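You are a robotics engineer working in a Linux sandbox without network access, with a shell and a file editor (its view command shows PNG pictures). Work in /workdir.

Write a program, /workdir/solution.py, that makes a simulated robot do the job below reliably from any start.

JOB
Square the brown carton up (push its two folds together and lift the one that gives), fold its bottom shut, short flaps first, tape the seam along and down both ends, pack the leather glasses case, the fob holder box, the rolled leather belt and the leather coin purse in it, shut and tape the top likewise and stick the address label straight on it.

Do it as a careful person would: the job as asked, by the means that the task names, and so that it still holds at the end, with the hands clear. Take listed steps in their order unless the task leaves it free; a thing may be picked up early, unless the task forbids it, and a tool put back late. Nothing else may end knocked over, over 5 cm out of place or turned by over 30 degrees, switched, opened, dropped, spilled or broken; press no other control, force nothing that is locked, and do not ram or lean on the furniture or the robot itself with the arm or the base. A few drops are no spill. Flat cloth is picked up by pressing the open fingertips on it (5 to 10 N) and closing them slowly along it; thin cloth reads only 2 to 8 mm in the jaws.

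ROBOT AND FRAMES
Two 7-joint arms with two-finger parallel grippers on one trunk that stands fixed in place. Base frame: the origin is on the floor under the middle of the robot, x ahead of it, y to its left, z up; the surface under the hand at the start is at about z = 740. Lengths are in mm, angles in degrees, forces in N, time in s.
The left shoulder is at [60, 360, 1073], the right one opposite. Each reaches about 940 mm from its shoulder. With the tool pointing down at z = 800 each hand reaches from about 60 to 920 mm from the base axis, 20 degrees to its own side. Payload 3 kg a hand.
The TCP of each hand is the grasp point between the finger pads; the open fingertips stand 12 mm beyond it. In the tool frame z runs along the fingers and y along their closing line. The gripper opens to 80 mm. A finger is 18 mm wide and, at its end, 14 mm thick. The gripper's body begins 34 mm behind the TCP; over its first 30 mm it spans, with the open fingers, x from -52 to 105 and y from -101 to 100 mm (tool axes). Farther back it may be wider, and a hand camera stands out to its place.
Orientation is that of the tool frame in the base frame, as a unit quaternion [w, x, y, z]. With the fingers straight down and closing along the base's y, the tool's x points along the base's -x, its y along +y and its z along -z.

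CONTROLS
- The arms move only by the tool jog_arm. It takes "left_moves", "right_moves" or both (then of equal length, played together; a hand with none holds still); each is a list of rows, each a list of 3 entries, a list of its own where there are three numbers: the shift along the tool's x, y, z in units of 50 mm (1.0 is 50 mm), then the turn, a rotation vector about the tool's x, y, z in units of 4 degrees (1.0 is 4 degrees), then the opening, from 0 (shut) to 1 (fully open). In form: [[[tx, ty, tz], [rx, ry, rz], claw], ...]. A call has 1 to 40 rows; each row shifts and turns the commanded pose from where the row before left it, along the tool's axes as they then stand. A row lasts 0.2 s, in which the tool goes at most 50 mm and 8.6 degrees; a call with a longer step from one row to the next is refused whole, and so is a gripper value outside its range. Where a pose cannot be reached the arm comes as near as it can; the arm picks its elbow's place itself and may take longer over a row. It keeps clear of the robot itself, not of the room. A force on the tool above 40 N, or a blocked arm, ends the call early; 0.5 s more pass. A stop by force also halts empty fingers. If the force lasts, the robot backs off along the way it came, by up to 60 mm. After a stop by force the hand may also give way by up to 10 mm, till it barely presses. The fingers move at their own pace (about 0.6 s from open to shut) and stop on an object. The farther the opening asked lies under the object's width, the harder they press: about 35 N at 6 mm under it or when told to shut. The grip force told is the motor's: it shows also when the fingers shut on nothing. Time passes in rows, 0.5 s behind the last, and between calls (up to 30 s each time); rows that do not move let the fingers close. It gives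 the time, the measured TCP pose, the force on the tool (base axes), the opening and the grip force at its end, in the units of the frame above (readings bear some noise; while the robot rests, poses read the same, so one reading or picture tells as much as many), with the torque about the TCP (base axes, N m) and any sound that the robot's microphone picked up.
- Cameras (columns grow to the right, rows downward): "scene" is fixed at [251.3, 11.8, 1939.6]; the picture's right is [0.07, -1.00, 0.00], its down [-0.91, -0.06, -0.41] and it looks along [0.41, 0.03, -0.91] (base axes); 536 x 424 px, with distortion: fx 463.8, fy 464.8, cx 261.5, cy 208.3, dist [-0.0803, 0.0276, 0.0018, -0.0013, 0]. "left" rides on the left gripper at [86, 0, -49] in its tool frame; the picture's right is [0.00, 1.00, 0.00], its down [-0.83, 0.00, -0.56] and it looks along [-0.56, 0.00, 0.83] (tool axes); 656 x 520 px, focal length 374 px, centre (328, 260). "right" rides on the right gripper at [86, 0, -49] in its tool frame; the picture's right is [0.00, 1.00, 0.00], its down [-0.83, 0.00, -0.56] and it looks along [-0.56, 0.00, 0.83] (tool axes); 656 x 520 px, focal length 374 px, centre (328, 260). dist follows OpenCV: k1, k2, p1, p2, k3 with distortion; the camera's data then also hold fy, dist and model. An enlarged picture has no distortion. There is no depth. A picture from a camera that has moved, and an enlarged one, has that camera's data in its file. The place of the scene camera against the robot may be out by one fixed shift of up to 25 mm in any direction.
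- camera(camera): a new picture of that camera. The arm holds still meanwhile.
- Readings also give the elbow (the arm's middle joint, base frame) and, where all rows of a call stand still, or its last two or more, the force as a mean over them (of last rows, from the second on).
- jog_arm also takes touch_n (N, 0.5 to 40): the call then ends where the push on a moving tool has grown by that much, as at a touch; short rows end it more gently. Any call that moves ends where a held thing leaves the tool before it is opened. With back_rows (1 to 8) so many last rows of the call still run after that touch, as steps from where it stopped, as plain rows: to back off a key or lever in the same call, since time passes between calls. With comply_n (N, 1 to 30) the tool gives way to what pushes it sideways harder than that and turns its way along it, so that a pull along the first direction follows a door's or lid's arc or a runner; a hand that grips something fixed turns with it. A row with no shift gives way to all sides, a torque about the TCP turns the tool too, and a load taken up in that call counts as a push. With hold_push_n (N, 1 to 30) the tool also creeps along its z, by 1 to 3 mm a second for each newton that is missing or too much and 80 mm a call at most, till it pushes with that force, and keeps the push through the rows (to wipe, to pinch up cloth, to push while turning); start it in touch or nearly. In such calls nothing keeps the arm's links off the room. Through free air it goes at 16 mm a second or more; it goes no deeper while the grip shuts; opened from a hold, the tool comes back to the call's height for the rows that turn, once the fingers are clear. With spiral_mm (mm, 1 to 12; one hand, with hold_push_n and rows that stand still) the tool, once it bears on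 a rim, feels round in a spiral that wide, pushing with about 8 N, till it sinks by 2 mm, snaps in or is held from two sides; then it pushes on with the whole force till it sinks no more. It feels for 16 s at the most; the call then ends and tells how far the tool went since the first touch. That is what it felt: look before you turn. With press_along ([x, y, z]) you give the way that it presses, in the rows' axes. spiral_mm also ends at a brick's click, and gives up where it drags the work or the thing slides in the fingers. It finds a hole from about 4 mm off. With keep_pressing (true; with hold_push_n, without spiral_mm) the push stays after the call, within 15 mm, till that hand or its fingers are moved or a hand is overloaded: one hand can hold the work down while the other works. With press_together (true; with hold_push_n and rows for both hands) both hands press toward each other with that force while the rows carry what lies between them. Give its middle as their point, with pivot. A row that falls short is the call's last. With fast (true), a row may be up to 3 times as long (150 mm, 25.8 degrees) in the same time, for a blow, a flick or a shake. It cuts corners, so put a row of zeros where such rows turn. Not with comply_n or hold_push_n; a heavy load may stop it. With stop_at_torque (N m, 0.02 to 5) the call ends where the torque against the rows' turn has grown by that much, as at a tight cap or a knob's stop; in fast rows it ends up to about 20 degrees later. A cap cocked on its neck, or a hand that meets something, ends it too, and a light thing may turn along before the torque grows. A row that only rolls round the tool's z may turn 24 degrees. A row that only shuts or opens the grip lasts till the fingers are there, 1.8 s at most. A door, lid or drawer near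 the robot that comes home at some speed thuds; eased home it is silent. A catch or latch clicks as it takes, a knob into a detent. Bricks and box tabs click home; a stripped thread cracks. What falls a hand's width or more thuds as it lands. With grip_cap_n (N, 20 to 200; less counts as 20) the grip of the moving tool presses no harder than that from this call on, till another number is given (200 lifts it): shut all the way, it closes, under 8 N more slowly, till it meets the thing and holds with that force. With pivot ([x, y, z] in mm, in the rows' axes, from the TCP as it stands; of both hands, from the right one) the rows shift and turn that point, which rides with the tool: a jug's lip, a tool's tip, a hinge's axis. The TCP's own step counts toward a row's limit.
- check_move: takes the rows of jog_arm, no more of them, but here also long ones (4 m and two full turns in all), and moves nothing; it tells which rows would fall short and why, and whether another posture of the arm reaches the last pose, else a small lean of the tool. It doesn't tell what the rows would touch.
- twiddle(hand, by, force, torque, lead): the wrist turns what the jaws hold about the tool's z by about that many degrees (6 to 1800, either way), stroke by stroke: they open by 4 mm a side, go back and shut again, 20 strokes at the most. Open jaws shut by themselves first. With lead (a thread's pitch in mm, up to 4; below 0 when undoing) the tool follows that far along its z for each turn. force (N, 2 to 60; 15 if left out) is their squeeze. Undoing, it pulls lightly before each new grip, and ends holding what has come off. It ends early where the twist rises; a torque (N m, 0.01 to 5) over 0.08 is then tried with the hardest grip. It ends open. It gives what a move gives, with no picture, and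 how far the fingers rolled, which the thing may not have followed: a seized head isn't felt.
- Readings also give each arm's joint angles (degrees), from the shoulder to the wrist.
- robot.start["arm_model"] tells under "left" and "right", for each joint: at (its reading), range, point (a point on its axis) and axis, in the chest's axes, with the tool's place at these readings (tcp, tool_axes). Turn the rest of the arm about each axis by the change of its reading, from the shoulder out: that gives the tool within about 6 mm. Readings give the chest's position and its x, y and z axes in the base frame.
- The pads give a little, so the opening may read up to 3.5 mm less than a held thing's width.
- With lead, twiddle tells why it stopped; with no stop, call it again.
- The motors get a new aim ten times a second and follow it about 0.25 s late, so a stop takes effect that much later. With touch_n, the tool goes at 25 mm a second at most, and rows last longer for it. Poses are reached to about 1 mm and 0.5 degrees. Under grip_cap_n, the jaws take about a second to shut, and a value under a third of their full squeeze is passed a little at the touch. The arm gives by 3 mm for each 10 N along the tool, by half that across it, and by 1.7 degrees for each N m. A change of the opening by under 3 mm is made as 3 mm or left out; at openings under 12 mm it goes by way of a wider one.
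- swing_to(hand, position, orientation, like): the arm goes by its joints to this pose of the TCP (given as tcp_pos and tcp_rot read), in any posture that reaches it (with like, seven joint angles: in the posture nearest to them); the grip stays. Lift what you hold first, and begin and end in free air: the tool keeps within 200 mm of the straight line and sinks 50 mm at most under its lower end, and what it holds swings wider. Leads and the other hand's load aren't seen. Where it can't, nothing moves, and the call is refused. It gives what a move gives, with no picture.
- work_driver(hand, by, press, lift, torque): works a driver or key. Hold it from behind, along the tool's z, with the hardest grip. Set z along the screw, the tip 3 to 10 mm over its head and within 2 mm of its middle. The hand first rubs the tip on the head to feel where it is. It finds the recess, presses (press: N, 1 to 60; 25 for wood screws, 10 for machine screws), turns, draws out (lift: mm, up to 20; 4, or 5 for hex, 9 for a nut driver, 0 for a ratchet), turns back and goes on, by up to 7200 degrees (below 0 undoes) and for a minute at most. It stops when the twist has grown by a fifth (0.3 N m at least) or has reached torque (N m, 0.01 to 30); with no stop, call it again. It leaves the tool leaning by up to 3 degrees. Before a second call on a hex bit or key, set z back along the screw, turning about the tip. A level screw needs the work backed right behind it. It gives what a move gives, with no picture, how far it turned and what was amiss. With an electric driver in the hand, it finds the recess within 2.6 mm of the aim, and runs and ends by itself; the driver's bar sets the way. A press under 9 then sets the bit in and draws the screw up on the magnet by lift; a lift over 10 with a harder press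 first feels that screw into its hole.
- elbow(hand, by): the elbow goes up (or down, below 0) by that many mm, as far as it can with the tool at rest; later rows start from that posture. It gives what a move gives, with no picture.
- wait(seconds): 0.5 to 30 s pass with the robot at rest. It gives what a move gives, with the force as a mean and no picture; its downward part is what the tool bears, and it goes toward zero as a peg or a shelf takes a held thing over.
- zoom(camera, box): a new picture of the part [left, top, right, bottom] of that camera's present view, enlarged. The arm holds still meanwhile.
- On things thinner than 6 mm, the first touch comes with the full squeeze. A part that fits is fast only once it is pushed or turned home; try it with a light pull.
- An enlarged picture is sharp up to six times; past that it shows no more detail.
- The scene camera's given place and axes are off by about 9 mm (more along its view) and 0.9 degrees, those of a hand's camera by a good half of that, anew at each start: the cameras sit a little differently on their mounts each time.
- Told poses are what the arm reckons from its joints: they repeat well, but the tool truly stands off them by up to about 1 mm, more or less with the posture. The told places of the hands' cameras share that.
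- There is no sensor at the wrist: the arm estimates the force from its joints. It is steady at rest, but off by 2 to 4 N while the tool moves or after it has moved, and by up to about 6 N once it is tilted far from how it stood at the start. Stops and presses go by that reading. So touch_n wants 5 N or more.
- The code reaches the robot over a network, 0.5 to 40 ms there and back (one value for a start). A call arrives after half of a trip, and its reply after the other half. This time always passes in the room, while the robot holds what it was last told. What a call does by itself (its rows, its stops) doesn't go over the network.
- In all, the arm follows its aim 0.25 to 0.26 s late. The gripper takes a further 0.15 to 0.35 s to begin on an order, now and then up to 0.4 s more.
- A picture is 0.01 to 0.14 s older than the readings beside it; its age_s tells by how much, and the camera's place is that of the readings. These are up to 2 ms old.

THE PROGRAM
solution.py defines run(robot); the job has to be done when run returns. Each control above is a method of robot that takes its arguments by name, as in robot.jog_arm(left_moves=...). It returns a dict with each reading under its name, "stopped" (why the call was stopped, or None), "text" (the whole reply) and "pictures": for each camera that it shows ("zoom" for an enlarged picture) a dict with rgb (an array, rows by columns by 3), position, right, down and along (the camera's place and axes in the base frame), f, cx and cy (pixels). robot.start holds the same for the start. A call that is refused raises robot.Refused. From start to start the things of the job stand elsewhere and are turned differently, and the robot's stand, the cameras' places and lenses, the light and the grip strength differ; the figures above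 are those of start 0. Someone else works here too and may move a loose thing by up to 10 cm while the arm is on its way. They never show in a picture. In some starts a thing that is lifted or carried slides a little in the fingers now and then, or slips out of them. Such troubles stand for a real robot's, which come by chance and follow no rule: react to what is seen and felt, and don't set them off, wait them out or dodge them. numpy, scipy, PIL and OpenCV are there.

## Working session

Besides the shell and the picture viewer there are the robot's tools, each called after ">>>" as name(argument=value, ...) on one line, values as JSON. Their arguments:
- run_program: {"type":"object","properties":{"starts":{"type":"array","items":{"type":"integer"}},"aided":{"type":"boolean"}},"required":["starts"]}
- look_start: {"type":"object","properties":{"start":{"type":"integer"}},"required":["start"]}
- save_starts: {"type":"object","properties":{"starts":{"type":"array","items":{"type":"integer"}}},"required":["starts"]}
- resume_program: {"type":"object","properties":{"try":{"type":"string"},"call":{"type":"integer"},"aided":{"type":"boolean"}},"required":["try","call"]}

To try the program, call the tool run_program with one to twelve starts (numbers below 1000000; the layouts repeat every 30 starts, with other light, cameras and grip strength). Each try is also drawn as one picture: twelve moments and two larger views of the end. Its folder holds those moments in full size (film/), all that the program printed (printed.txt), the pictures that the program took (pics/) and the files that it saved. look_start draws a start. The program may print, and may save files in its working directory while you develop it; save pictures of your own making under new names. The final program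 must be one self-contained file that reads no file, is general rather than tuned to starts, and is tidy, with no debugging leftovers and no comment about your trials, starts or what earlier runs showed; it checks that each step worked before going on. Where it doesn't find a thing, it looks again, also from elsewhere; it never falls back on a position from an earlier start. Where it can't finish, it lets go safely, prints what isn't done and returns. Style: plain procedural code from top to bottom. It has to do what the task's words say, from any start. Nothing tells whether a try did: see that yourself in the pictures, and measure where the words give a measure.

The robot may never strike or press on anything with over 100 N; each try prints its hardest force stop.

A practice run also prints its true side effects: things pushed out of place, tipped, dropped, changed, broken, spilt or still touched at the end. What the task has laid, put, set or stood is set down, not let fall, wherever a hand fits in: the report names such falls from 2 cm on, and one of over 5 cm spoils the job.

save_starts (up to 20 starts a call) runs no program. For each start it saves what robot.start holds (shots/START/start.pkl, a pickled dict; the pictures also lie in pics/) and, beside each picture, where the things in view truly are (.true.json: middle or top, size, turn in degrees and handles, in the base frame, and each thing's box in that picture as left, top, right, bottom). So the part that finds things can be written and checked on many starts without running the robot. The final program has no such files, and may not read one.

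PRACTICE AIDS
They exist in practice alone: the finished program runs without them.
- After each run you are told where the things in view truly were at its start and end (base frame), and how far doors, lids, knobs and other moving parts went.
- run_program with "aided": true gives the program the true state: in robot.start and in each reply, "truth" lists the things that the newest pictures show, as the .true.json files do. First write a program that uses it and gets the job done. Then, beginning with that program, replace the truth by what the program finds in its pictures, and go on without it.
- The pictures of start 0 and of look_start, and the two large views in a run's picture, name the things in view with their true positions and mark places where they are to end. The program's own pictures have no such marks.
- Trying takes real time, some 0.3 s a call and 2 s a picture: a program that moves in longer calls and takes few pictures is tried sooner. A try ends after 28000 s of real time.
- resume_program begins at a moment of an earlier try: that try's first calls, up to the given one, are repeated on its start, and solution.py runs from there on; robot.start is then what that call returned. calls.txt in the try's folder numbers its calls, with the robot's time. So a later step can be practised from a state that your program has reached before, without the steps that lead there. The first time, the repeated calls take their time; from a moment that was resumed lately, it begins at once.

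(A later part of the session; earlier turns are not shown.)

```bash
cd /workdir; cat src/3_shapes.py src/4_vision.py
```

```text
# ---------------------------------------------------------------- shapes
# A shape is a list of convex solids, each given by its corners.

LONG, WIDE, FLAP, CARD = 200.0, 140.0, 70.0, 3.5    # the carton's walls, flaps and thickness
LONG_HINGE, SHORT_HINGE = 48.0, 44.0                # the flaps' hinges from the walls' middle
UPRIGHT, BOTTOM_UP = TABLE + 50, TABLE + 119        # the height of the walls' middle
LID = 50.0                                          # a shut end's face above it
CORNERS = np.array([[i, j, k] for i in (-1, 1) for j in (-1, 1) for k in (0, 1)], float)


def block(length, width, low, high, x=0, y=0):
    return CORNERS * vec(length / 2, width / 2, high - low) + vec(x, y, low)


def drum(radius, low, high, x=0, y=0):
    return np.array([heading(angle) * radius + vec(x, y, z) for angle in range(0, 360, 20) for z in (low, high)])


def placed(shape, x, y, yaw):
    rotation = turn(Z, yaw).T
    return [solid @ rotation + vec(x, y, 0) for solid in shape]


def tube(angle, upper, lower):
    """The carton about its middle, axis up and long walls along x, its walls meeting at an angle.

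    upper and lower are each end's flaps (right, far, left, near), in degrees folded inward."""
    across = heading(angle)
    sides = [(-across * WIDE / 2, X, LONG), (X * LONG / 2, across, WIDE),
             (across * WIDE / 2, -X, LONG), (-X * LONG / 2, -across, WIDE)]
    shape = []
    for k, (middle, along, size) in enumerate(sides):
        out, hinge = vec(along[1], -along[0], 0), SHORT_HINGE if k % 2 else LONG_HINGE
        shape.append(middle - hinge * Z + CORNERS @ [along * size / 2, out * CARD / 2, 2 * hinge * Z]
                     + out * CARD / 2)
        for way, fold in (Z, upper[k]), (-Z, lower[k]):
            reach, face = way * cos(fold) - out * sin(fold), out * cos(fold) + way * sin(fold)
            shape.append(middle + way * hinge + face * CARD / 2
                         + CORNERS @ [along * (size / 2 - 2), face * CARD / 2, reach * FLAP])
    return shape


def standing(level, x, y, yaw, angle, *flaps):
    """The carton on end: bottom up on its open top flaps, or upright on its shut bottom."""
    shape = tube(angle, flaps, [0 if level == BOTTOM_UP else 90] * 4)
    return placed([solid + level * Z for solid in shape], x, y, yaw)


def lying(x, y, yaw, angle):
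    """The carton on the long wall with its middle at (x, y), axis toward yaw, opened to the right."""
    axes = np.array([-Y, Z, -X])
    middle = heading(angle) * WIDE / 2 @ axes + (TABLE + CARD) * Z
    return placed([solid @ axes + middle for solid in tube(angle, [0] * 4, [0] * 4)], x, y, yaw)


def rounded(length, width, height, radius):
    bulges = [radius * (heading(a) * cos(b) + Z * sin(b)) for a in (0, 45, 90) for b in (0, 45, 90)]
    halves = [vec(length, width, height) / 2 - radius + bulge for bulge in bulges]
    return [np.vstack([block(2 * x, 2 * y, height / 2 - z, height / 2 + z) for x, y, z in halves])]


BOARD_TOP = TABLE + 6
LABEL_TOP = TABLE + 75
HUB = vec(35.3, 9.1, 29)        # the gun's hub and roller, from its middle
ROLLER = vec(142, -51, 0)
GUN_LEVEL = TABLE + 29


def thing(name, colour, shape, level, top, size=None, period=180):
    return SimpleNamespace(name=name, colour=colour, shape=shape, level=level, top=top, size=size,
                           period=period, at=None)


BOARD = thing('order board', 'not green', [block(290, 200, 0, 6)], TABLE, 6)
HANDLE = np.vstack([block(130, 22.3, -9, 9, -87.3, -17.3), block(124, 14.3, -14, 14, -87.3, -17.3)])
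GUN = thing('tape gun', 'red', [drum(36.7, 28, 29, *HUB[:2]), HANDLE], GUN_LEVEL, 22, period=360)
LABEL = thing('address label', 'white', [block(114, 76, 0, 0)], LABEL_TOP, 0)
CASE = thing('glasses case', 'red', rounded(146, 53, 29, 14), BOARD_TOP, 24, (145, 52, 30))
FOB_BOX = thing('fob holder box', 'blue', [block(84, 51, 0, 24), block(88, 55, 24, 34)], BOARD_TOP, 26, (88, 55, 34))
BELT = thing('belt', 'dark brown', [drum(27.5, 23, 28)], BOARD_TOP, 27, (58, 58, 28), period=10)
PURSE = thing('coin purse', 'tan', rounded(78, 55, 22, 10), BOARD_TOP, 16, (78, 54, 22))


def shape_at(item, x, y, yaw):
    return placed([solid + item.level * Z for solid in item.shape], x, y, yaw)


def hand_shape(hand):
    """A hand with its fingers and wrist, a little oversize, where it is now."""
    place, rotation = pose(hand)
    half = opening(hand) / 2
    parts = [block(70, 215, -110, -30), block(50, 40, -90, -40, 88), drum(55, -260, -100)]
    for side in 1, -1:
        parts += [np.vstack([block(24, 20, 0, 15, 0, side * (half + 7)),
                             block(28, 32, -34, -15, 0, side * (half + 15))])]
    return [solid @ rotation.T + place for solid in parts]


# ---------------------------------------------------------------- finding things

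def cover(picture, shape):
    """The pixels that a shape covers."""
    mask = np.zeros(picture.rgb.shape[:2], np.uint8)
    for solid in shape:
        pixels = np.clip(project(picture, solid), -4000, 4000)
        cv2.fillConvexPoly(mask, cv2.convexHull(np.int32(pixels * 16)), 1, shift=4)
    return mask


def tints(picture):
    """Each pixel's redness, blueness and lightness (log ratios) against the green table's."""
    logs = np.log(cv2.GaussianBlur(picture.rgb.astype(np.float32), (0, 0), 1.0) + 4)
    red, blue, light = logs[..., 0] - logs[..., 1], logs[..., 2] - logs[..., 1], logs[..., 1]
    green = (red + blue < -0.2) & (red < 0.02) & (blue < 0) & (light > 3.6)
    if green.mean() > 0.1 or picture.camera not in bot.green:
        bot.green[picture.camera] = [np.median(layer[green]) for layer in (red, blue, light)]
    return [layer - table for layer, table in zip((red, blue, light), bot.green[picture.camera])]


def evidence(picture, colour, hidden=()):
    """How much each pixel speaks for (up to 1) or against (down to -1) a colour; 0 where it is hidden."""
    red, blue, light = tints(picture)
    if colour == 'brown':
        grey = np.clip((red - 0.08) / 0.06, 0, 1)
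        score = np.clip((red - blue - 0.31) / 0.12, 0.6 * grey - 1, 1)
        score[(red > 0.8) | (red + blue < -0.15)] = -0.4
    elif colour == 'not green':
        score = (np.maximum(red, blue) - 0.17) / 0.08
    elif colour == 'red':
        score = np.minimum(red - 0.7, red + blue - 0.45) / 0.12
    elif colour == 'blue':
        score = np.minimum(blue - red - 0.05, blue - 0.15) / 0.1
    elif colour == 'dark brown':
        score = np.minimum(np.minimum(red + blue - 0.34, 0.75 - red), red - blue + 0.1) / 0.06
    elif colour == 'white':
        score = np.minimum(light - 0.1, 2 * (0.35 - red + blue)) / 0.15
    else:
        tan = cv2.GaussianBlur(red + 0.35 * blue, (0, 0), 1.5)
        wood = (red - blue > 0.35) & (red < 0.6) & (cover(picture, shape_at(BOARD, *BOARD.at)) > 0)
        tan -= np.median(tan[wood]) if wood.sum() > 500 else 0.26
        score = np.minimum(np.minimum(tan - 0.032, 0.13 - tan) / 0.02, (light + 0.25) / 0.1)
    return np.float32(np.clip(score, -1, 1) * (1 - cover(picture, [*picture.hands, *hidden])))


def agreement(views, shape):
    """The evidence inside a shape's outlines, less that just outside them; near 2 for a perfect match."""
    inside, outside = [], []
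    for picture, score in views:
        mask = cover(picture, shape)
        reach = int(max(6, 5 * picture.f / max(80, np.linalg.norm(shape[0].mean(0) - picture.place))))
        rim = cv2.dilate(mask, np.ones((2 * reach + 1,) * 2)) - mask
        core = cv2.erode(mask, np.ones((2 * reach + 1,) * 2))
        inside.append(score[(mask > core) & (score != 0)])
        outside.append(score[(rim > 0) & (score != 0)])
    inside, outside = np.concatenate(inside), np.concatenate(outside)
    return inside.mean() - outside.mean() if min(len(inside), len(outside)) > 200 else 0.0


def mismatch(views, shape):
    """The evidence against a shape, summed over the pixels that it covers."""
    masks = [cover(picture, shape) for picture, _ in views]
    return -sum(cv2.mean(score, mask)[0] * cv2.countNonZero(mask) for (_, score), mask in zip(views, masks))


def refine(views, model, values, steps):
    """Adjust the values that have a step, till the model's shape covers the most evidence."""
    values, steps = vec(*values), vec(*steps)
    free = np.eye(len(values))[steps > 0] * steps

    def cost(change):
        return mismatch(views, model(*(values + change @ free)))

    best = np.zeros(len(free))
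    for size in 1, -0.4, 0.15:
        simplex = best + np.vstack([0 * best, size * np.eye(len(best))])
        best = minimize(cost, best, method='Nelder-Mead', options={
            'initial_simplex': simplex, 'xatol': 0.02, 'fatol': 1e9, 'maxfev': 80 * len(best)}).x
    return values + best @ free


def search(views, model, level, yaws, region):
    """The place and yaw in a region (x from, to, y from, to) at which a model's plan fits best."""
    cell, reach = 3.0, 75
    xs, ys = (np.arange(low, high + cell, cell) for low, high in (region[:2], region[2:]))
    grid = np.stack(np.meshgrid(xs[0] + cell * np.arange(-reach, len(xs) + reach),
                                ys[0] + cell * np.arange(-reach, len(ys) + reach), [level]), -1)[:, :, 0]
    plan = sum(cv2.remap(cv2.blur(score, (3, 3)), np.float32(project(picture, grid)), None, cv2.INTER_LINEAR)
               for picture, score in views)
    best = -np.inf, None
    for yaw in yaws:
        mask = np.zeros((2 * reach + 1,) * 2, np.uint8)
        for solid in model(0, 0, yaw):
            cv2.fillConvexPoly(mask, cv2.convexHull(np.int32(np.round(solid[:, :2] / cell) + reach)), 1)
        rim = cv2.dilate(mask, np.ones((7, 7))) - mask
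        scores = cv2.matchTemplate(plan, np.float32(mask / mask.sum() - 0.6 * rim / rim.sum()), cv2.TM_CCORR)
        _, top, _, (i, j) = cv2.minMaxLoc(scores)
        if top > best[0]:
            best = top, (xs[i], ys[j], yaw)
    return best[1]


def locate(item, pictures, region, hidden=()):
    """A thing's place and yaw from pictures, and how well its shape agrees with them."""
    views = [(picture, evidence(picture, item.colour, hidden)) for picture in pictures]

    def model(x, y, yaw):
        return shape_at(item, x, y, yaw)

    rough = search(views, model, item.level + item.top, range(-90, item.period - 90, 10), region)
    x, y, yaw = refine(views, model, rough, (5, 5, 5 * (item.period > 10)))
    return vec(x, y, wrap(yaw, item.period)), agreement(views, model(x, y, yaw))
```

```bash
cd /workdir; cat src/5_erect.py src/6_shut.py
```

```text
# ---------------------------------------------------------------- looking at the carton

WORKPLACE = vec(648, -35, 0)        # where the carton stands, seam along x, while it is shut and taped
CLEAR = 1060                        # hands at this height pass over everything


def withdraw():
    """Lift both hands clear of the work, then take each to its own side and open it."""
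    paths = {}
    for hand, side in SIDE.items():
        (x, y, z), rotation = bot.aim[hand]
        z = max(z, CLEAR)
        paths[hand] = [(vec(x, y, z), rotation), (vec(min(x, 660), side * max(side * y, 240), z), rotation, 1)]
    move(**paths)


def carton_views(target, yaw=65):
    """Both hands look at the carton from their own sides."""
    withdraw()
    for hand, side in SIDE.items():
        swing(hand, look_pose(target, -side * yaw, 420), [20, 10, 0, 100, 0, 70, 20 - yaw])
    hidden = placed([block(296, 206, TABLE, TABLE + 40)], *BOARD.at)
    hidden += placed([drum(58, TABLE, TABLE + 60, *HUB[:2]), block(310, 60, TABLE, TABLE + 55, 0, -30)], *GUN.at)
    return [(picture, evidence(picture, 'brown', hidden)) for picture in map(take, SIDE)]


def find_lying(angle):
    """Place, yaw and opening angle of the carton where it lies."""
    for target, yaw in (vec(680, 0, 790), 65), (vec(700, 0, 830), 35):
        views = carton_views(target, yaw)
        fits = []
        for guess in {2, angle}:
            rough = search(views, lambda *at: lying(*at, guess), TABLE + WIDE * sin(guess) * 0.6 + 8,
                           range(-60, 61, 10), (540, 900, -100, 260))
            values = refine(views, lying, (*rough, guess), (8, 8, 4, 3))
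            fits.append((agreement(views, lying(*values)), values))
        bot.quality, values = max(fits, key=lambda fit: fit[0])
        if bot.quality > 1.0:
            return values
    raise Failed('the lying carton was not found')


def find_standing(level, guess):
    """Place, yaw, wall angle and upper flaps of the standing carton, starting from a guess at them."""
    def model(*values):
        return standing(level, *values)

    for yaw in 65, 35:
        views = carton_views(vec(*guess[:2], level), yaw)
        for ways in [(0, 0)], [(x, y) for x in (-70, 0, 70) for y in (-70, 0, 70)]:
            fits = []
            for way in ways:
                values = vec(guess[0] + way[0], guess[1] + way[1], *guess[2:])
                values = refine(views, model, values, (20, 20, 10, 8, 0, 0, 0, 0))
                fits.append((agreement(views, model(*values)), values))
            values = max(fits, key=lambda fit: fit[0])[1]
            for flap in np.eye(8)[[4, 6, 5, 7]]:
                values = min((values + flap * (fold - values @ flap) for fold in (values @ flap, -60, -30, 0, 30, 60, 90)),
                             key=lambda other: round(mismatch(views, model(*other)) / 150))
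            values = refine(views, model, values, (4, 4, 2, 2, 8, 8, 8, 8))
            values[4:] = np.minimum(values[4:], 90)
            bot.quality = agreement(views, model(*values))
            if bot.quality > 1.1:
                values[2] = wrap(values[2], 180)
                return values
    raise Failed('the standing carton was not found')


# ---------------------------------------------------------------- squaring the carton up

def slide_flat(at, goal):
    """Press a fingertip of each hand on the flat carton and take it to a goal (x, y, yaw)."""
    def fingers(part, height):
        x, y, yaw = at + (goal - at) * part
        return {hand: (*by_tip(vec(x, y, TABLE + height + thick) + across * heading(yaw + 90),
                               down(-SIDE[hand] * 90)), 0)
                for hand, across, thick in ((LEFT, 82, 8), (RIGHT, -105, 12))}

    move(**fingers(0, 60))
    move(**fingers(0, 7), step=12)
    move(**fingers(0, -5), step=2, rest=1)
    move(**in_step(fingers(part, -5) for part in np.linspace(0.2, 1, 5)), step=12)
    move(**fingers(1, 60), step=20)


def in_step(moments):
    """Each hand's list of waypoints from a series of moments that name both hands."""
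    moments = list(moments)
    return {hand: [moment[hand] for moment in moments] for hand in moments[0]}


def push_folds(x, y, yaw):
    """Push the flat carton's folds together and lift the right one, so that the tube opens."""
    ahead, left = heading(yaw), heading(yaw + 90)

    def fingers(angle, slide, press, lift=0):
        fixed = vec(x, y, TABLE + lift) - 12 * ahead + (LONG / 2 - slide) * left
        giving = fixed - (LONG + WIDE * cos(angle)) * left + (4.6 + WIDE * sin(angle)) * Z
        lean = np.interp(angle, [55, 78], [8, 18])
        return {LEFT: (*by_tip(fixed - press * left + (1.7 + 18 * sin(lean)) * Z,
                               turn(ahead, -lean) @ down(yaw - 90), x=-9), 0),
                RIGHT: (*by_tip(giving + press * left, turn(ahead, 8) @ down(yaw + 90), x=-9), 0)}

    move(**fingers(2, 0, -10, 40))
    move(**fingers(2, 0, -10, 14), step=10)
    move(**fingers(2, 0, -10), step=2)
    move(**in_step(fingers(angle, 0, 8) for angle in (2, 3, 5, 8)), step=3)
    move(**in_step(fingers(angle, np.interp(angle, [10, 60], [0, 125]), np.interp(angle, [12, 30], [4, 1]))
                   for angle in np.linspace(12, 78, 15)), step=6, sweep=2)
    move(**in_step(fingers(angle, np.interp(angle, [36, 60], [45, 125]), 0) for angle in range(72, 35, -6)), step=8)
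    apart = {LEFT: shifted(LEFT, 8 * left), RIGHT: shifted(RIGHT, -35 * left)}
    move(**apart, step=6)


def open_carton():
    """Bring the flat carton between the board and the tape gun, and open it where it lies."""
    goal = vec(612, min(shape_at(BOARD, *BOARD.at)[0][:, 1].min() - 36, 200) - LONG / 2, 0)
    angle = 2
    for _ in range(7):
        values = find_lying(angle)
        if values[3] > 16:
            return values
        if (abs(values[:3] - goal) > (10, 6, 3)).any():
            slide_flat(values[:3], goal)
        else:
            push_folds(*values[:3])
            angle = 32
    raise Failed('the carton did not open')


def stand_up(x, y, yaw, angle):
    """Pinch the upper bottom flap and tip the carton onto its far end. Gives where it should then be."""
    height = WIDE * sin(angle) + 1.5 * CARD
    hinge = vec(x, y, TABLE + height) - LONG_HINGE * heading(yaw) - WIDE / 2 * cos(angle) * heading(yaw + 90)
    goal = vec(WORKPLACE[0] + height / 2, 0, 0)

    def holding(tilt, part, lift, back=0):
        course = yaw * (1 - part)
        along = heading(course) * cos(tilt) - Z * sin(tilt)
        place = (hinge + (goal - hinge) * part) * vec(1, 1, 0)
        place[2] = TABLE + (2 * LONG_HINGE + FLAP) * sin(tilt) + height * cos(tilt) + lift
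        return place - along * (FLAP - 15 + back), tool(along, np.cross(heading(course + 90), along))

    bend = 10
    bend_lift = hinge[2] - holding(bend, 0, 0)[0][2] + (FLAP - 15) * sin(bend)
    ready(LEFT)
    swing(RIGHT, holding(bend, 0, bend_lift + 130, 70), [54, 27, -6, 137, -126, 63, 78])
    go(RIGHT, (*holding(bend, 0, bend_lift - 5, 50), 0.55))
    go(RIGHT, holding(bend, 0, bend_lift - 3), step=12)
    grip(RIGHT, 0)
    if not 1 < opening(RIGHT) < 8:
        raise Failed('the flap was missed')
    go(RIGHT, [holding(tilt, part, lift) for tilt, part, lift in
               ((12, 0, 8), (25, 0.1, 12), (40, 0.3, 12), (55, 0.5, 12), (70, 0.75, 12), (90, 1, 14))], step=15, sweep=4)
    go(RIGHT, holding(90, 1, -2), step=5, rest=2)
    grip(RIGHT, 0.4)
    go(RIGHT, shifted(RIGHT, 60 * Z), step=15)
    return vec(WORKPLACE[0], 0, -90, angle, 0, 0, 0, 0)


def squeeze_standing(x, y, yaw, angle):
    """Push the standing carton's two folds together, far beyond square, and hold them till the creases take."""
    course = wrap(yaw + angle / 2 + 90, 180) - 90       # along the folds' bisector, to the right

    def fingers(now, part, gap, lift=0):
        middle = vec(x, y, 0) + (vec(WORKPLACE[0], 0, 0) - vec(x, y, 0)) * part + (BOTTOM_UP + 16 + lift) * Z
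        way = course + (-90 - course) * part
        diagonal = LONG * heading(way - now / 2) + WIDE * heading(way + now / 2)
        moment = {}
        for hand, side in SIDE.items():
            along = side * heading(way) * cos(10) - Z * sin(10)
            point = middle - side * (diagonal / 2 + (2 + gap) * heading(way))
            moment[hand] = (*by_tip(point, tool(along, np.cross(along, Z)), x=9), 0)
        return moment

    for hand in SIDE:
        ready(hand)
        swing(hand, fingers(angle, 0, 60, 170)[hand], SIDEWAYS)
    move(**fingers(angle, 0, 25))
    move(**fingers(angle, 0, 0), step=8)
    move(**in_step(fingers(now, min(1, (now - angle) / 30), 0) for now in np.linspace(angle, 135, 16)[1:]), step=4)
    command('wait', seconds=30)
    move(**in_step(fingers(now, 1, 0) for now in np.linspace(135, 80, 9)), step=6)
    move(**fingers(80, 1, 40), step=15)
    return vec(WORKPLACE[0], 0, -138, 96, 0, 0, 0, 0)


SIDEWAYS = [5, 42, -5, 104, 88, 82, 33]


def align(values, level):
    """Pinch both long flaps and set the open carton square at the workplace, its seam along x."""
    goal = vec(*WORKPLACE, 91.5 if level == BOTTOM_UP else values[3], *values[4:])

    def pinch(at, height):
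        x, y, yaw, angle = at[:4]
        offset = heading(yaw + angle) * WIDE / 2 + heading(yaw + 90) * CARD / 2 + heading(yaw) * 55
        return {hand: (vec(x, y, level + LONG_HINGE + FLAP - 18 + height) + side * offset, down(yaw), 0.5)
                for hand, side in SIDE.items()}

    def shut(moment):
        return {hand: (*goal[:2], 0) for hand, goal in moment.items()}

    withdraw()
    move(**pinch(values, 70))
    move(**pinch(values, 0), step=15)
    move(**shut(pinch(values, 0)), rest=3)
    if not all(1 < opening(hand) < 8 for hand in SIDE):
        raise Failed('a flap was missed')
    move(**in_step([shut(pinch(values + (goal - values) * part, 3)) for part in np.linspace(0, 1, 9)]
                   + [shut(pinch(goal, -1))]), step=10, sweep=4, rest=1)
    move(**pinch(goal, -1), rest=2)
    move(**pinch(goal, 70), step=20)
    return goal


def set_square(values, level):
    """Align the open carton till it stands square at the workplace."""
    for _ in range(4):
        if (abs(values[:4] - (*WORKPLACE, 90.5)) < (8, 10, 4, 2.5)).all():
            return values
        values = find_standing(level, align(values, level))
    raise Failed('the carton did not stay square')


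def square_carton(values):
    """Crease the standing tube so that it springs back to square."""
    values = find_standing(BOTTOM_UP, values)
    for _ in range(3):
        if values[3] < 95:
            values = find_standing(BOTTOM_UP, squeeze_standing(*values[:4]))
    return set_square(values, BOTTOM_UP)


def survey():
    pictures = calibrate_cameras()
    for item, hand, region in (BOARD, LEFT, (600, 860, 200, 480)), (GUN, RIGHT, (560, 900, -480, -100)):
        item.at, quality = locate(item, [picture for picture in pictures if picture.camera == hand], region)
        if quality < 0.8:
            raise Failed(f'the {item.name} was not found')


# ---------------------------------------------------------------- folding an end shut
# At a flap, a fingertip's place is (inward, up) from the flap's hinge.

def carton_axes(values):
    return vec(values[0], values[1], 0), heading(values[2]), heading(values[2] + 90)


def fold_short_flaps(values, level):
    """Each hand bends one short flap beyond level with one finger; then the left hand takes over both."""
    middle, seam, left = carton_axes(values)
    depth = {LEFT: 10, RIGHT: 1} if level == UPRIGHT else {LEFT: 14, RIGHT: 14}     # the contents are in the way

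    def fingers(inward, up, lean=0, sink=0):
        moment = {}
        for hand, end, aside, roll in (LEFT, -1, 15, -12), (RIGHT, 1, -30, 20):
            point = middle + end * (LONG / 2 - inward) * seam + aside * left
            point[2] = level + SHORT_HINGE + up + 9 * sin(abs(roll)) - sink * depth[hand]
            rotation = turn(seam, roll) @ turn(left, -lean * (end > 0)) @ tool(-Z, -end * seam)
            moment[hand] = (*by_tip(point, rotation, y=47), 1)
        return moment

    withdraw()
    move(**fingers(-28, 105, 15))
    move(**fingers(-28, 42, 15), step=25)
    move(**in_step([fingers(-9, 42, 12), fingers(10, 36, 8), fingers(24, 20, 3), fingers(30, 1), fingers(31, -2, sink=1)]),
         step=6, rest=1)
    move(left=fingers(24, 30)[LEFT], right=fingers(28, -4)[RIGHT], step=10)
    go(LEFT, [fingers(15, 75)[LEFT], on_short_flaps(values, level, -16, 75), on_short_flaps(values, level, -16, 48)], step=25)
    go(LEFT, [on_short_flaps(values, level, along, up) for along, up in ((-8, 32), (-2, 14), (0, -2 - depth[RIGHT] * 0.7))],
       step=5, rest=1)
    go(RIGHT, [fingers(22, 30)[RIGHT], fingers(0, 105, 10)[RIGHT]], step=20)


def on_short_flaps(values, level, along, up, aside=27):
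    """Pose of the left hand with an open finger over each short flap."""
    middle, seam, left = carton_axes(values)
    point = middle + aside * left + along * seam + (level + SHORT_HINGE + up) * Z
    return (*by_tip(point, turn(seam, -14) @ tool(-Z, seam)), 1)


def on_flap_edge(hand, values, level, fold, depth):
    """Pose of a hand whose shut fingertips bear on the free edge of the long flap on its side."""
    middle, seam, left = carton_axes(values)
    side = SIDE[hand]
    point = middle + side * (WIDE / 2 + CARD / 2 * cos(fold) - FLAP * sin(fold)) * left
    point += 42 * seam * (hand == RIGHT)
    point[2] = level + LONG_HINGE + FLAP * cos(fold) + np.interp(fold, [0, 60, 90], [0, CARD, CARD + 5])
    rotation = tool(-Z * cos(28) - side * left * sin(28), side * seam)
    return (*by_tip(point + depth * rotation[:, 2], rotation, x=-2), 0)


def fold_long_flaps(values, level):
    """Bring the right long flap over the short ones, which the left hand holds till then; then the left one.

    The long flaps are pressed on their edges, so that the push also holds the carton to the table."""
    middle, seam, left = carton_axes(values)

    def backing(gap, up):
        point = middle - (WIDE / 2 + CARD + gap) * left + (level + LONG_HINGE + up) * Z
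        return (*by_tip(point, tool(-Z * cos(28) + left * sin(28), -seam), x=-9), 1)

    def stroke(hand, folds, press=3):
        return [on_flap_edge(hand, values, level, fold, press) for fold in folds]

    go(RIGHT, stroke(RIGHT, [values[4]], -50) + stroke(RIGHT, [values[4]], -12), step=25)
    go(RIGHT, stroke(RIGHT, np.linspace(values[4], 41, 6)), step=4)
    go(LEFT, [on_short_flaps(values, level, 0, up, aside) for up, aside in ((18, 30), (45, 46), (100, 54))]
       + stroke(LEFT, [values[6]], -60), step=20)
    go(RIGHT, stroke(RIGHT, [50, 60, 70, 80, 90]) + stroke(RIGHT, [90], 8), step=4, rest=1)
    go(RIGHT, stroke(RIGHT, [75, 60, 45, 30], -2) + stroke(RIGHT, [25], -35), step=10)
    go(RIGHT, [backing(25, 80), backing(15, -20)], step=25)
    go(RIGHT, backing(0, -20), step=8)
    go(LEFT, stroke(LEFT, [values[6]], -12), step=20)
    go(LEFT, stroke(LEFT, np.linspace(values[6], 90, 10)) + stroke(LEFT, [90], 8), step=4, rest=1)
    go(LEFT, stroke(LEFT, [75, 60, 45, 30], -2) + stroke(LEFT, [25], -60), step=10)
    go(RIGHT, backing(30, 0), step=15)


def shut_end(values, level):
    """Fold the upper flaps, short ones first. Gives the carton's values afterwards."""
    fold_short_flaps(values, level)
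    fold_long_flaps(values, level)
    return find_standing(level, vec(*values[:4], 40, 87, 40, 87))


# ---------------------------------------------------------------- taping

GUN_GRIP = vec(-38, -18, 0), tool(vec(sin(25), 0, -cos(25)), -Y)    # the hand's pose in the gun's frame
GUN_PLACES = 560, 900, -500, -100
GUN_POSTURE = [10, 10, 1, 115, 0, 50, -170]


def on_gun(at, back=0):
    """The hand's pose on the gun where it lies, or so far back along the fingers."""
    rotation = turn(Z, at[2])
    place = vec(at[0], at[1], GUN_LEVEL) + rotation @ (GUN_GRIP[0] - back * GUN_GRIP[1][:, 2])
    return place, rotation @ GUN_GRIP[1]


def with_roller(point, seam, lean):
    """The hand's pose that has the gun's roller at a point, its handle leaning toward the robot."""
    ahead, side = -Z * cos(lean) + seam * sin(lean), Z * sin(lean) + seam * cos(lean)
    axes = np.column_stack([ahead, side, np.cross(ahead, side)])
    return point + axes @ (GUN_GRIP[0] - ROLLER), axes @ GUN_GRIP[1]


def held_hub():
    """The pixels of the held gun's red hub in the hand's camera; they change if the gun slides."""
    picture, (place, rotation) = take(RIGHT), pose(RIGHT)
    hub = cover(picture, [(GUN.shape[0] - GUN_GRIP[0]) @ GUN_GRIP[1] @ rotation.T + place])
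    red, green, blue = cv2.GaussianBlur(picture.rgb, (0, 0), 2).transpose(2, 0, 1).astype(int)
    return (red - green > 3 * abs(green - blue)) & (cv2.dilate(hub, np.ones((101, 101))) > 0)


def gun_slid(hub):
    bot.quality = (held_hub() != hub).sum()
    return bot.quality > 7000


def pick_gun():
    swing(RIGHT, on_gun(GUN.at, 260), GUN_POSTURE)
    for back in 260, 130, 80, 80:
        aimed = GUN.at
        go(RIGHT, (*on_gun(aimed, back), 0.7), rest=1)
        at, quality = locate(GUN, [take(RIGHT)], GUN_PLACES)
        if quality < 0.8:
            raise Failed('the tape gun was not found')
        GUN.at = at
        if back == 80 and (abs(at - aimed) < 4).all():
            break
    go(RIGHT, on_gun(GUN.at, 40), step=25)
    if go(RIGHT, on_gun(GUN.at), step=6, touch_n=15):
        grip(RIGHT, 0)
    if not 15 < opening(RIGHT) < 28:
        raise Failed('the tape gun was missed')
    hub = held_hub()
    go(RIGHT, [shifted(RIGHT, 30 * Z), shifted(RIGHT, 220 * Z)], step=20)
    return hub


def return_gun(home):
    place, rotation = on_gun(home)
    swing(RIGHT, with_roller(vec(600, -270, 980), X, 0), [0, 7, 0, 108, 65, 88, -117])
    go(RIGHT, [(place + 220 * Z, rotation), (place + 25 * Z, rotation)], step=30)
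    go(RIGHT, (place - 10 * Z, rotation), step=3, touch_n=10)
    grip(RIGHT, 0.6)
    go(RIGHT, on_gun(home, 120), step=25)
    GUN.at = home


def lay_tape(values, level, hub):
    """Roll tape up the far wall, along the seam and down the near wall, and cut it there.

    The left hand holds the flaps down, first across the seam ahead of the roller and then beside it."""
    middle, seam, left = carton_axes(values)
    top, wall = level + LID, LONG / 2 + CARD
    rest = np.clip(min(values[4], values[6]) - 3, 15, 75)

    def roller(along, up, lean=0):
        return with_roller(middle + along * seam + (top + up) * Z, seam, lean)

    def across(up, claw, aside=0):
        point = middle - 70 * seam + aside * left + (top + up) * Z
        return (*by_tip(point, turn(left, -12) @ tool(-Z, left), x=9), claw)

    def edge(fold):
        return WIDE / 2 + CARD * cos(fold) - FLAP * sin(fold)

    def closing(fold):
        """The fingers follow the flaps' edges inward as they press them down."""
        half = np.clip(edge(fold) - max(edge(rest) - 40, -5), 8, 40)
        return across((FLAP - max(0, half - edge(fold)) / sin(fold)) * cos(fold) + 2 * sin(fold) - 3, half / 40)

    def beside(up, aside=0):
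        point = middle - 10 * seam + (62 + aside) * left + (top + up) * Z
        return (*by_tip(point, tool(-Z * cos(33) - left * sin(33), seam), x=9), 1)

    go(RIGHT, with_roller(vec(740, -190, top + 30), seam, 10))
    go(LEFT, [across(120, 1), across(FLAP * cos(rest) + 12, 1)])
    go(LEFT, [closing(fold) for fold in np.linspace(rest, 85, 12)] + [across(-9, 0.2)], step=4, rest=1)
    go(RIGHT, [roller(wall + 25, 20, 10), roller(wall + 20, -46)], rest=1)
    if gun_slid(hub):
        raise Failed('the tape gun slid in the fingers')
    for gap in 0, -4, -8:
        if hears('rip', RIGHT, roller(wall + gap, -46), step=3, rest=2):
            break
    else:
        raise Failed('the tape did not catch on the far wall')
    go(RIGHT, [roller(wall + along, up) for along, up in
               ((gap, -12), (3, 3), (0, 14), (-7, 11), (-12, 8), (-45, 8))], step=4)
    go(LEFT, [across(40, 0.2), across(70, 1, 200), beside(60, 120), beside(20)], step=30)
    go(LEFT, beside(-9), step=6, rest=1)
    go(RIGHT, [roller(-20, 8, 25), roller(-96, 8, 40)], step=6, sweep=3)
    go(RIGHT, [roller(-wall - gap, up, lean) for gap, up, lean in
               ((1, 5, 43), (7, 0, 46), (8, -8, 49), (2, -14, 52), (0, -20, 53), (0, -40, 53))], step=3, sweep=1.5)
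    cutting = (3, -42, 46), (6, -44, 40), (45, -44, 40), (80, -44, 25), (120, -44, 5)
    if not hears('snap', RIGHT, [roller(-wall - gap, up, lean) for gap, up, lean in cutting], step=8, sweep=2.5):
        raise Failed('the tape was not cut')
    go(RIGHT, roller(-wall - 90, 40, 5), step=25)
    go(LEFT, [beside(40), beside(120, 200)], step=30)


def taped(values, level):
    """Look whether tape covers the seam and 40 mm of each end wall."""
    middle, seam, left = carton_axes(values)
    top, end = middle + (level + LID) * Z, (LONG / 2 + CARD) * seam

    def contrast(picture, spot):
        red, blue, _ = tints(picture)
        strip = np.float32(project(picture, spot + np.outer([-15, -10, 10, 15, -46, -38, 38, 46], left)))
        orange = cv2.remap(red - blue, strip[None], None, cv2.INTER_LINEAR)[0]
        return np.median(orange[:4]) - np.median(orange[4:])

    withdraw()
    swing(RIGHT, (vec(680, -240, 1050), down(180)), GUN_POSTURE)
    go(RIGHT, look_pose(top + end - 30 * Z, 180, 230), rest=1)
    far = take(RIGHT)
    go(RIGHT, (vec(660, -260, CLEAR), down(180)))
    ready(LEFT)
    go(LEFT, look_pose(top - end - 10 * Z, 0, 270, 15), rest=1)
    near = take(LEFT)
    found = [max(contrast(far, top + along * seam), contrast(near, top + along * seam)) for along in range(-90, 91, 20)]
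    found += [contrast(picture, top + side * end - depth * Z)
              for picture, side in ((far, 1), (near, -1)) for depth in (14, 32, 52)]
    bot.quality = np.round(100 * vec(*found))
    return min(np.delete(found, [12, 15])) > 0.2


def tape_end(values, level):
    withdraw()
    ready(LEFT)
    lay_tape(values, level, pick_gun())
    return_gun(GUN.at)
    return find_standing(level, vec(*values[:4], 90, 90, 90, 90))
```

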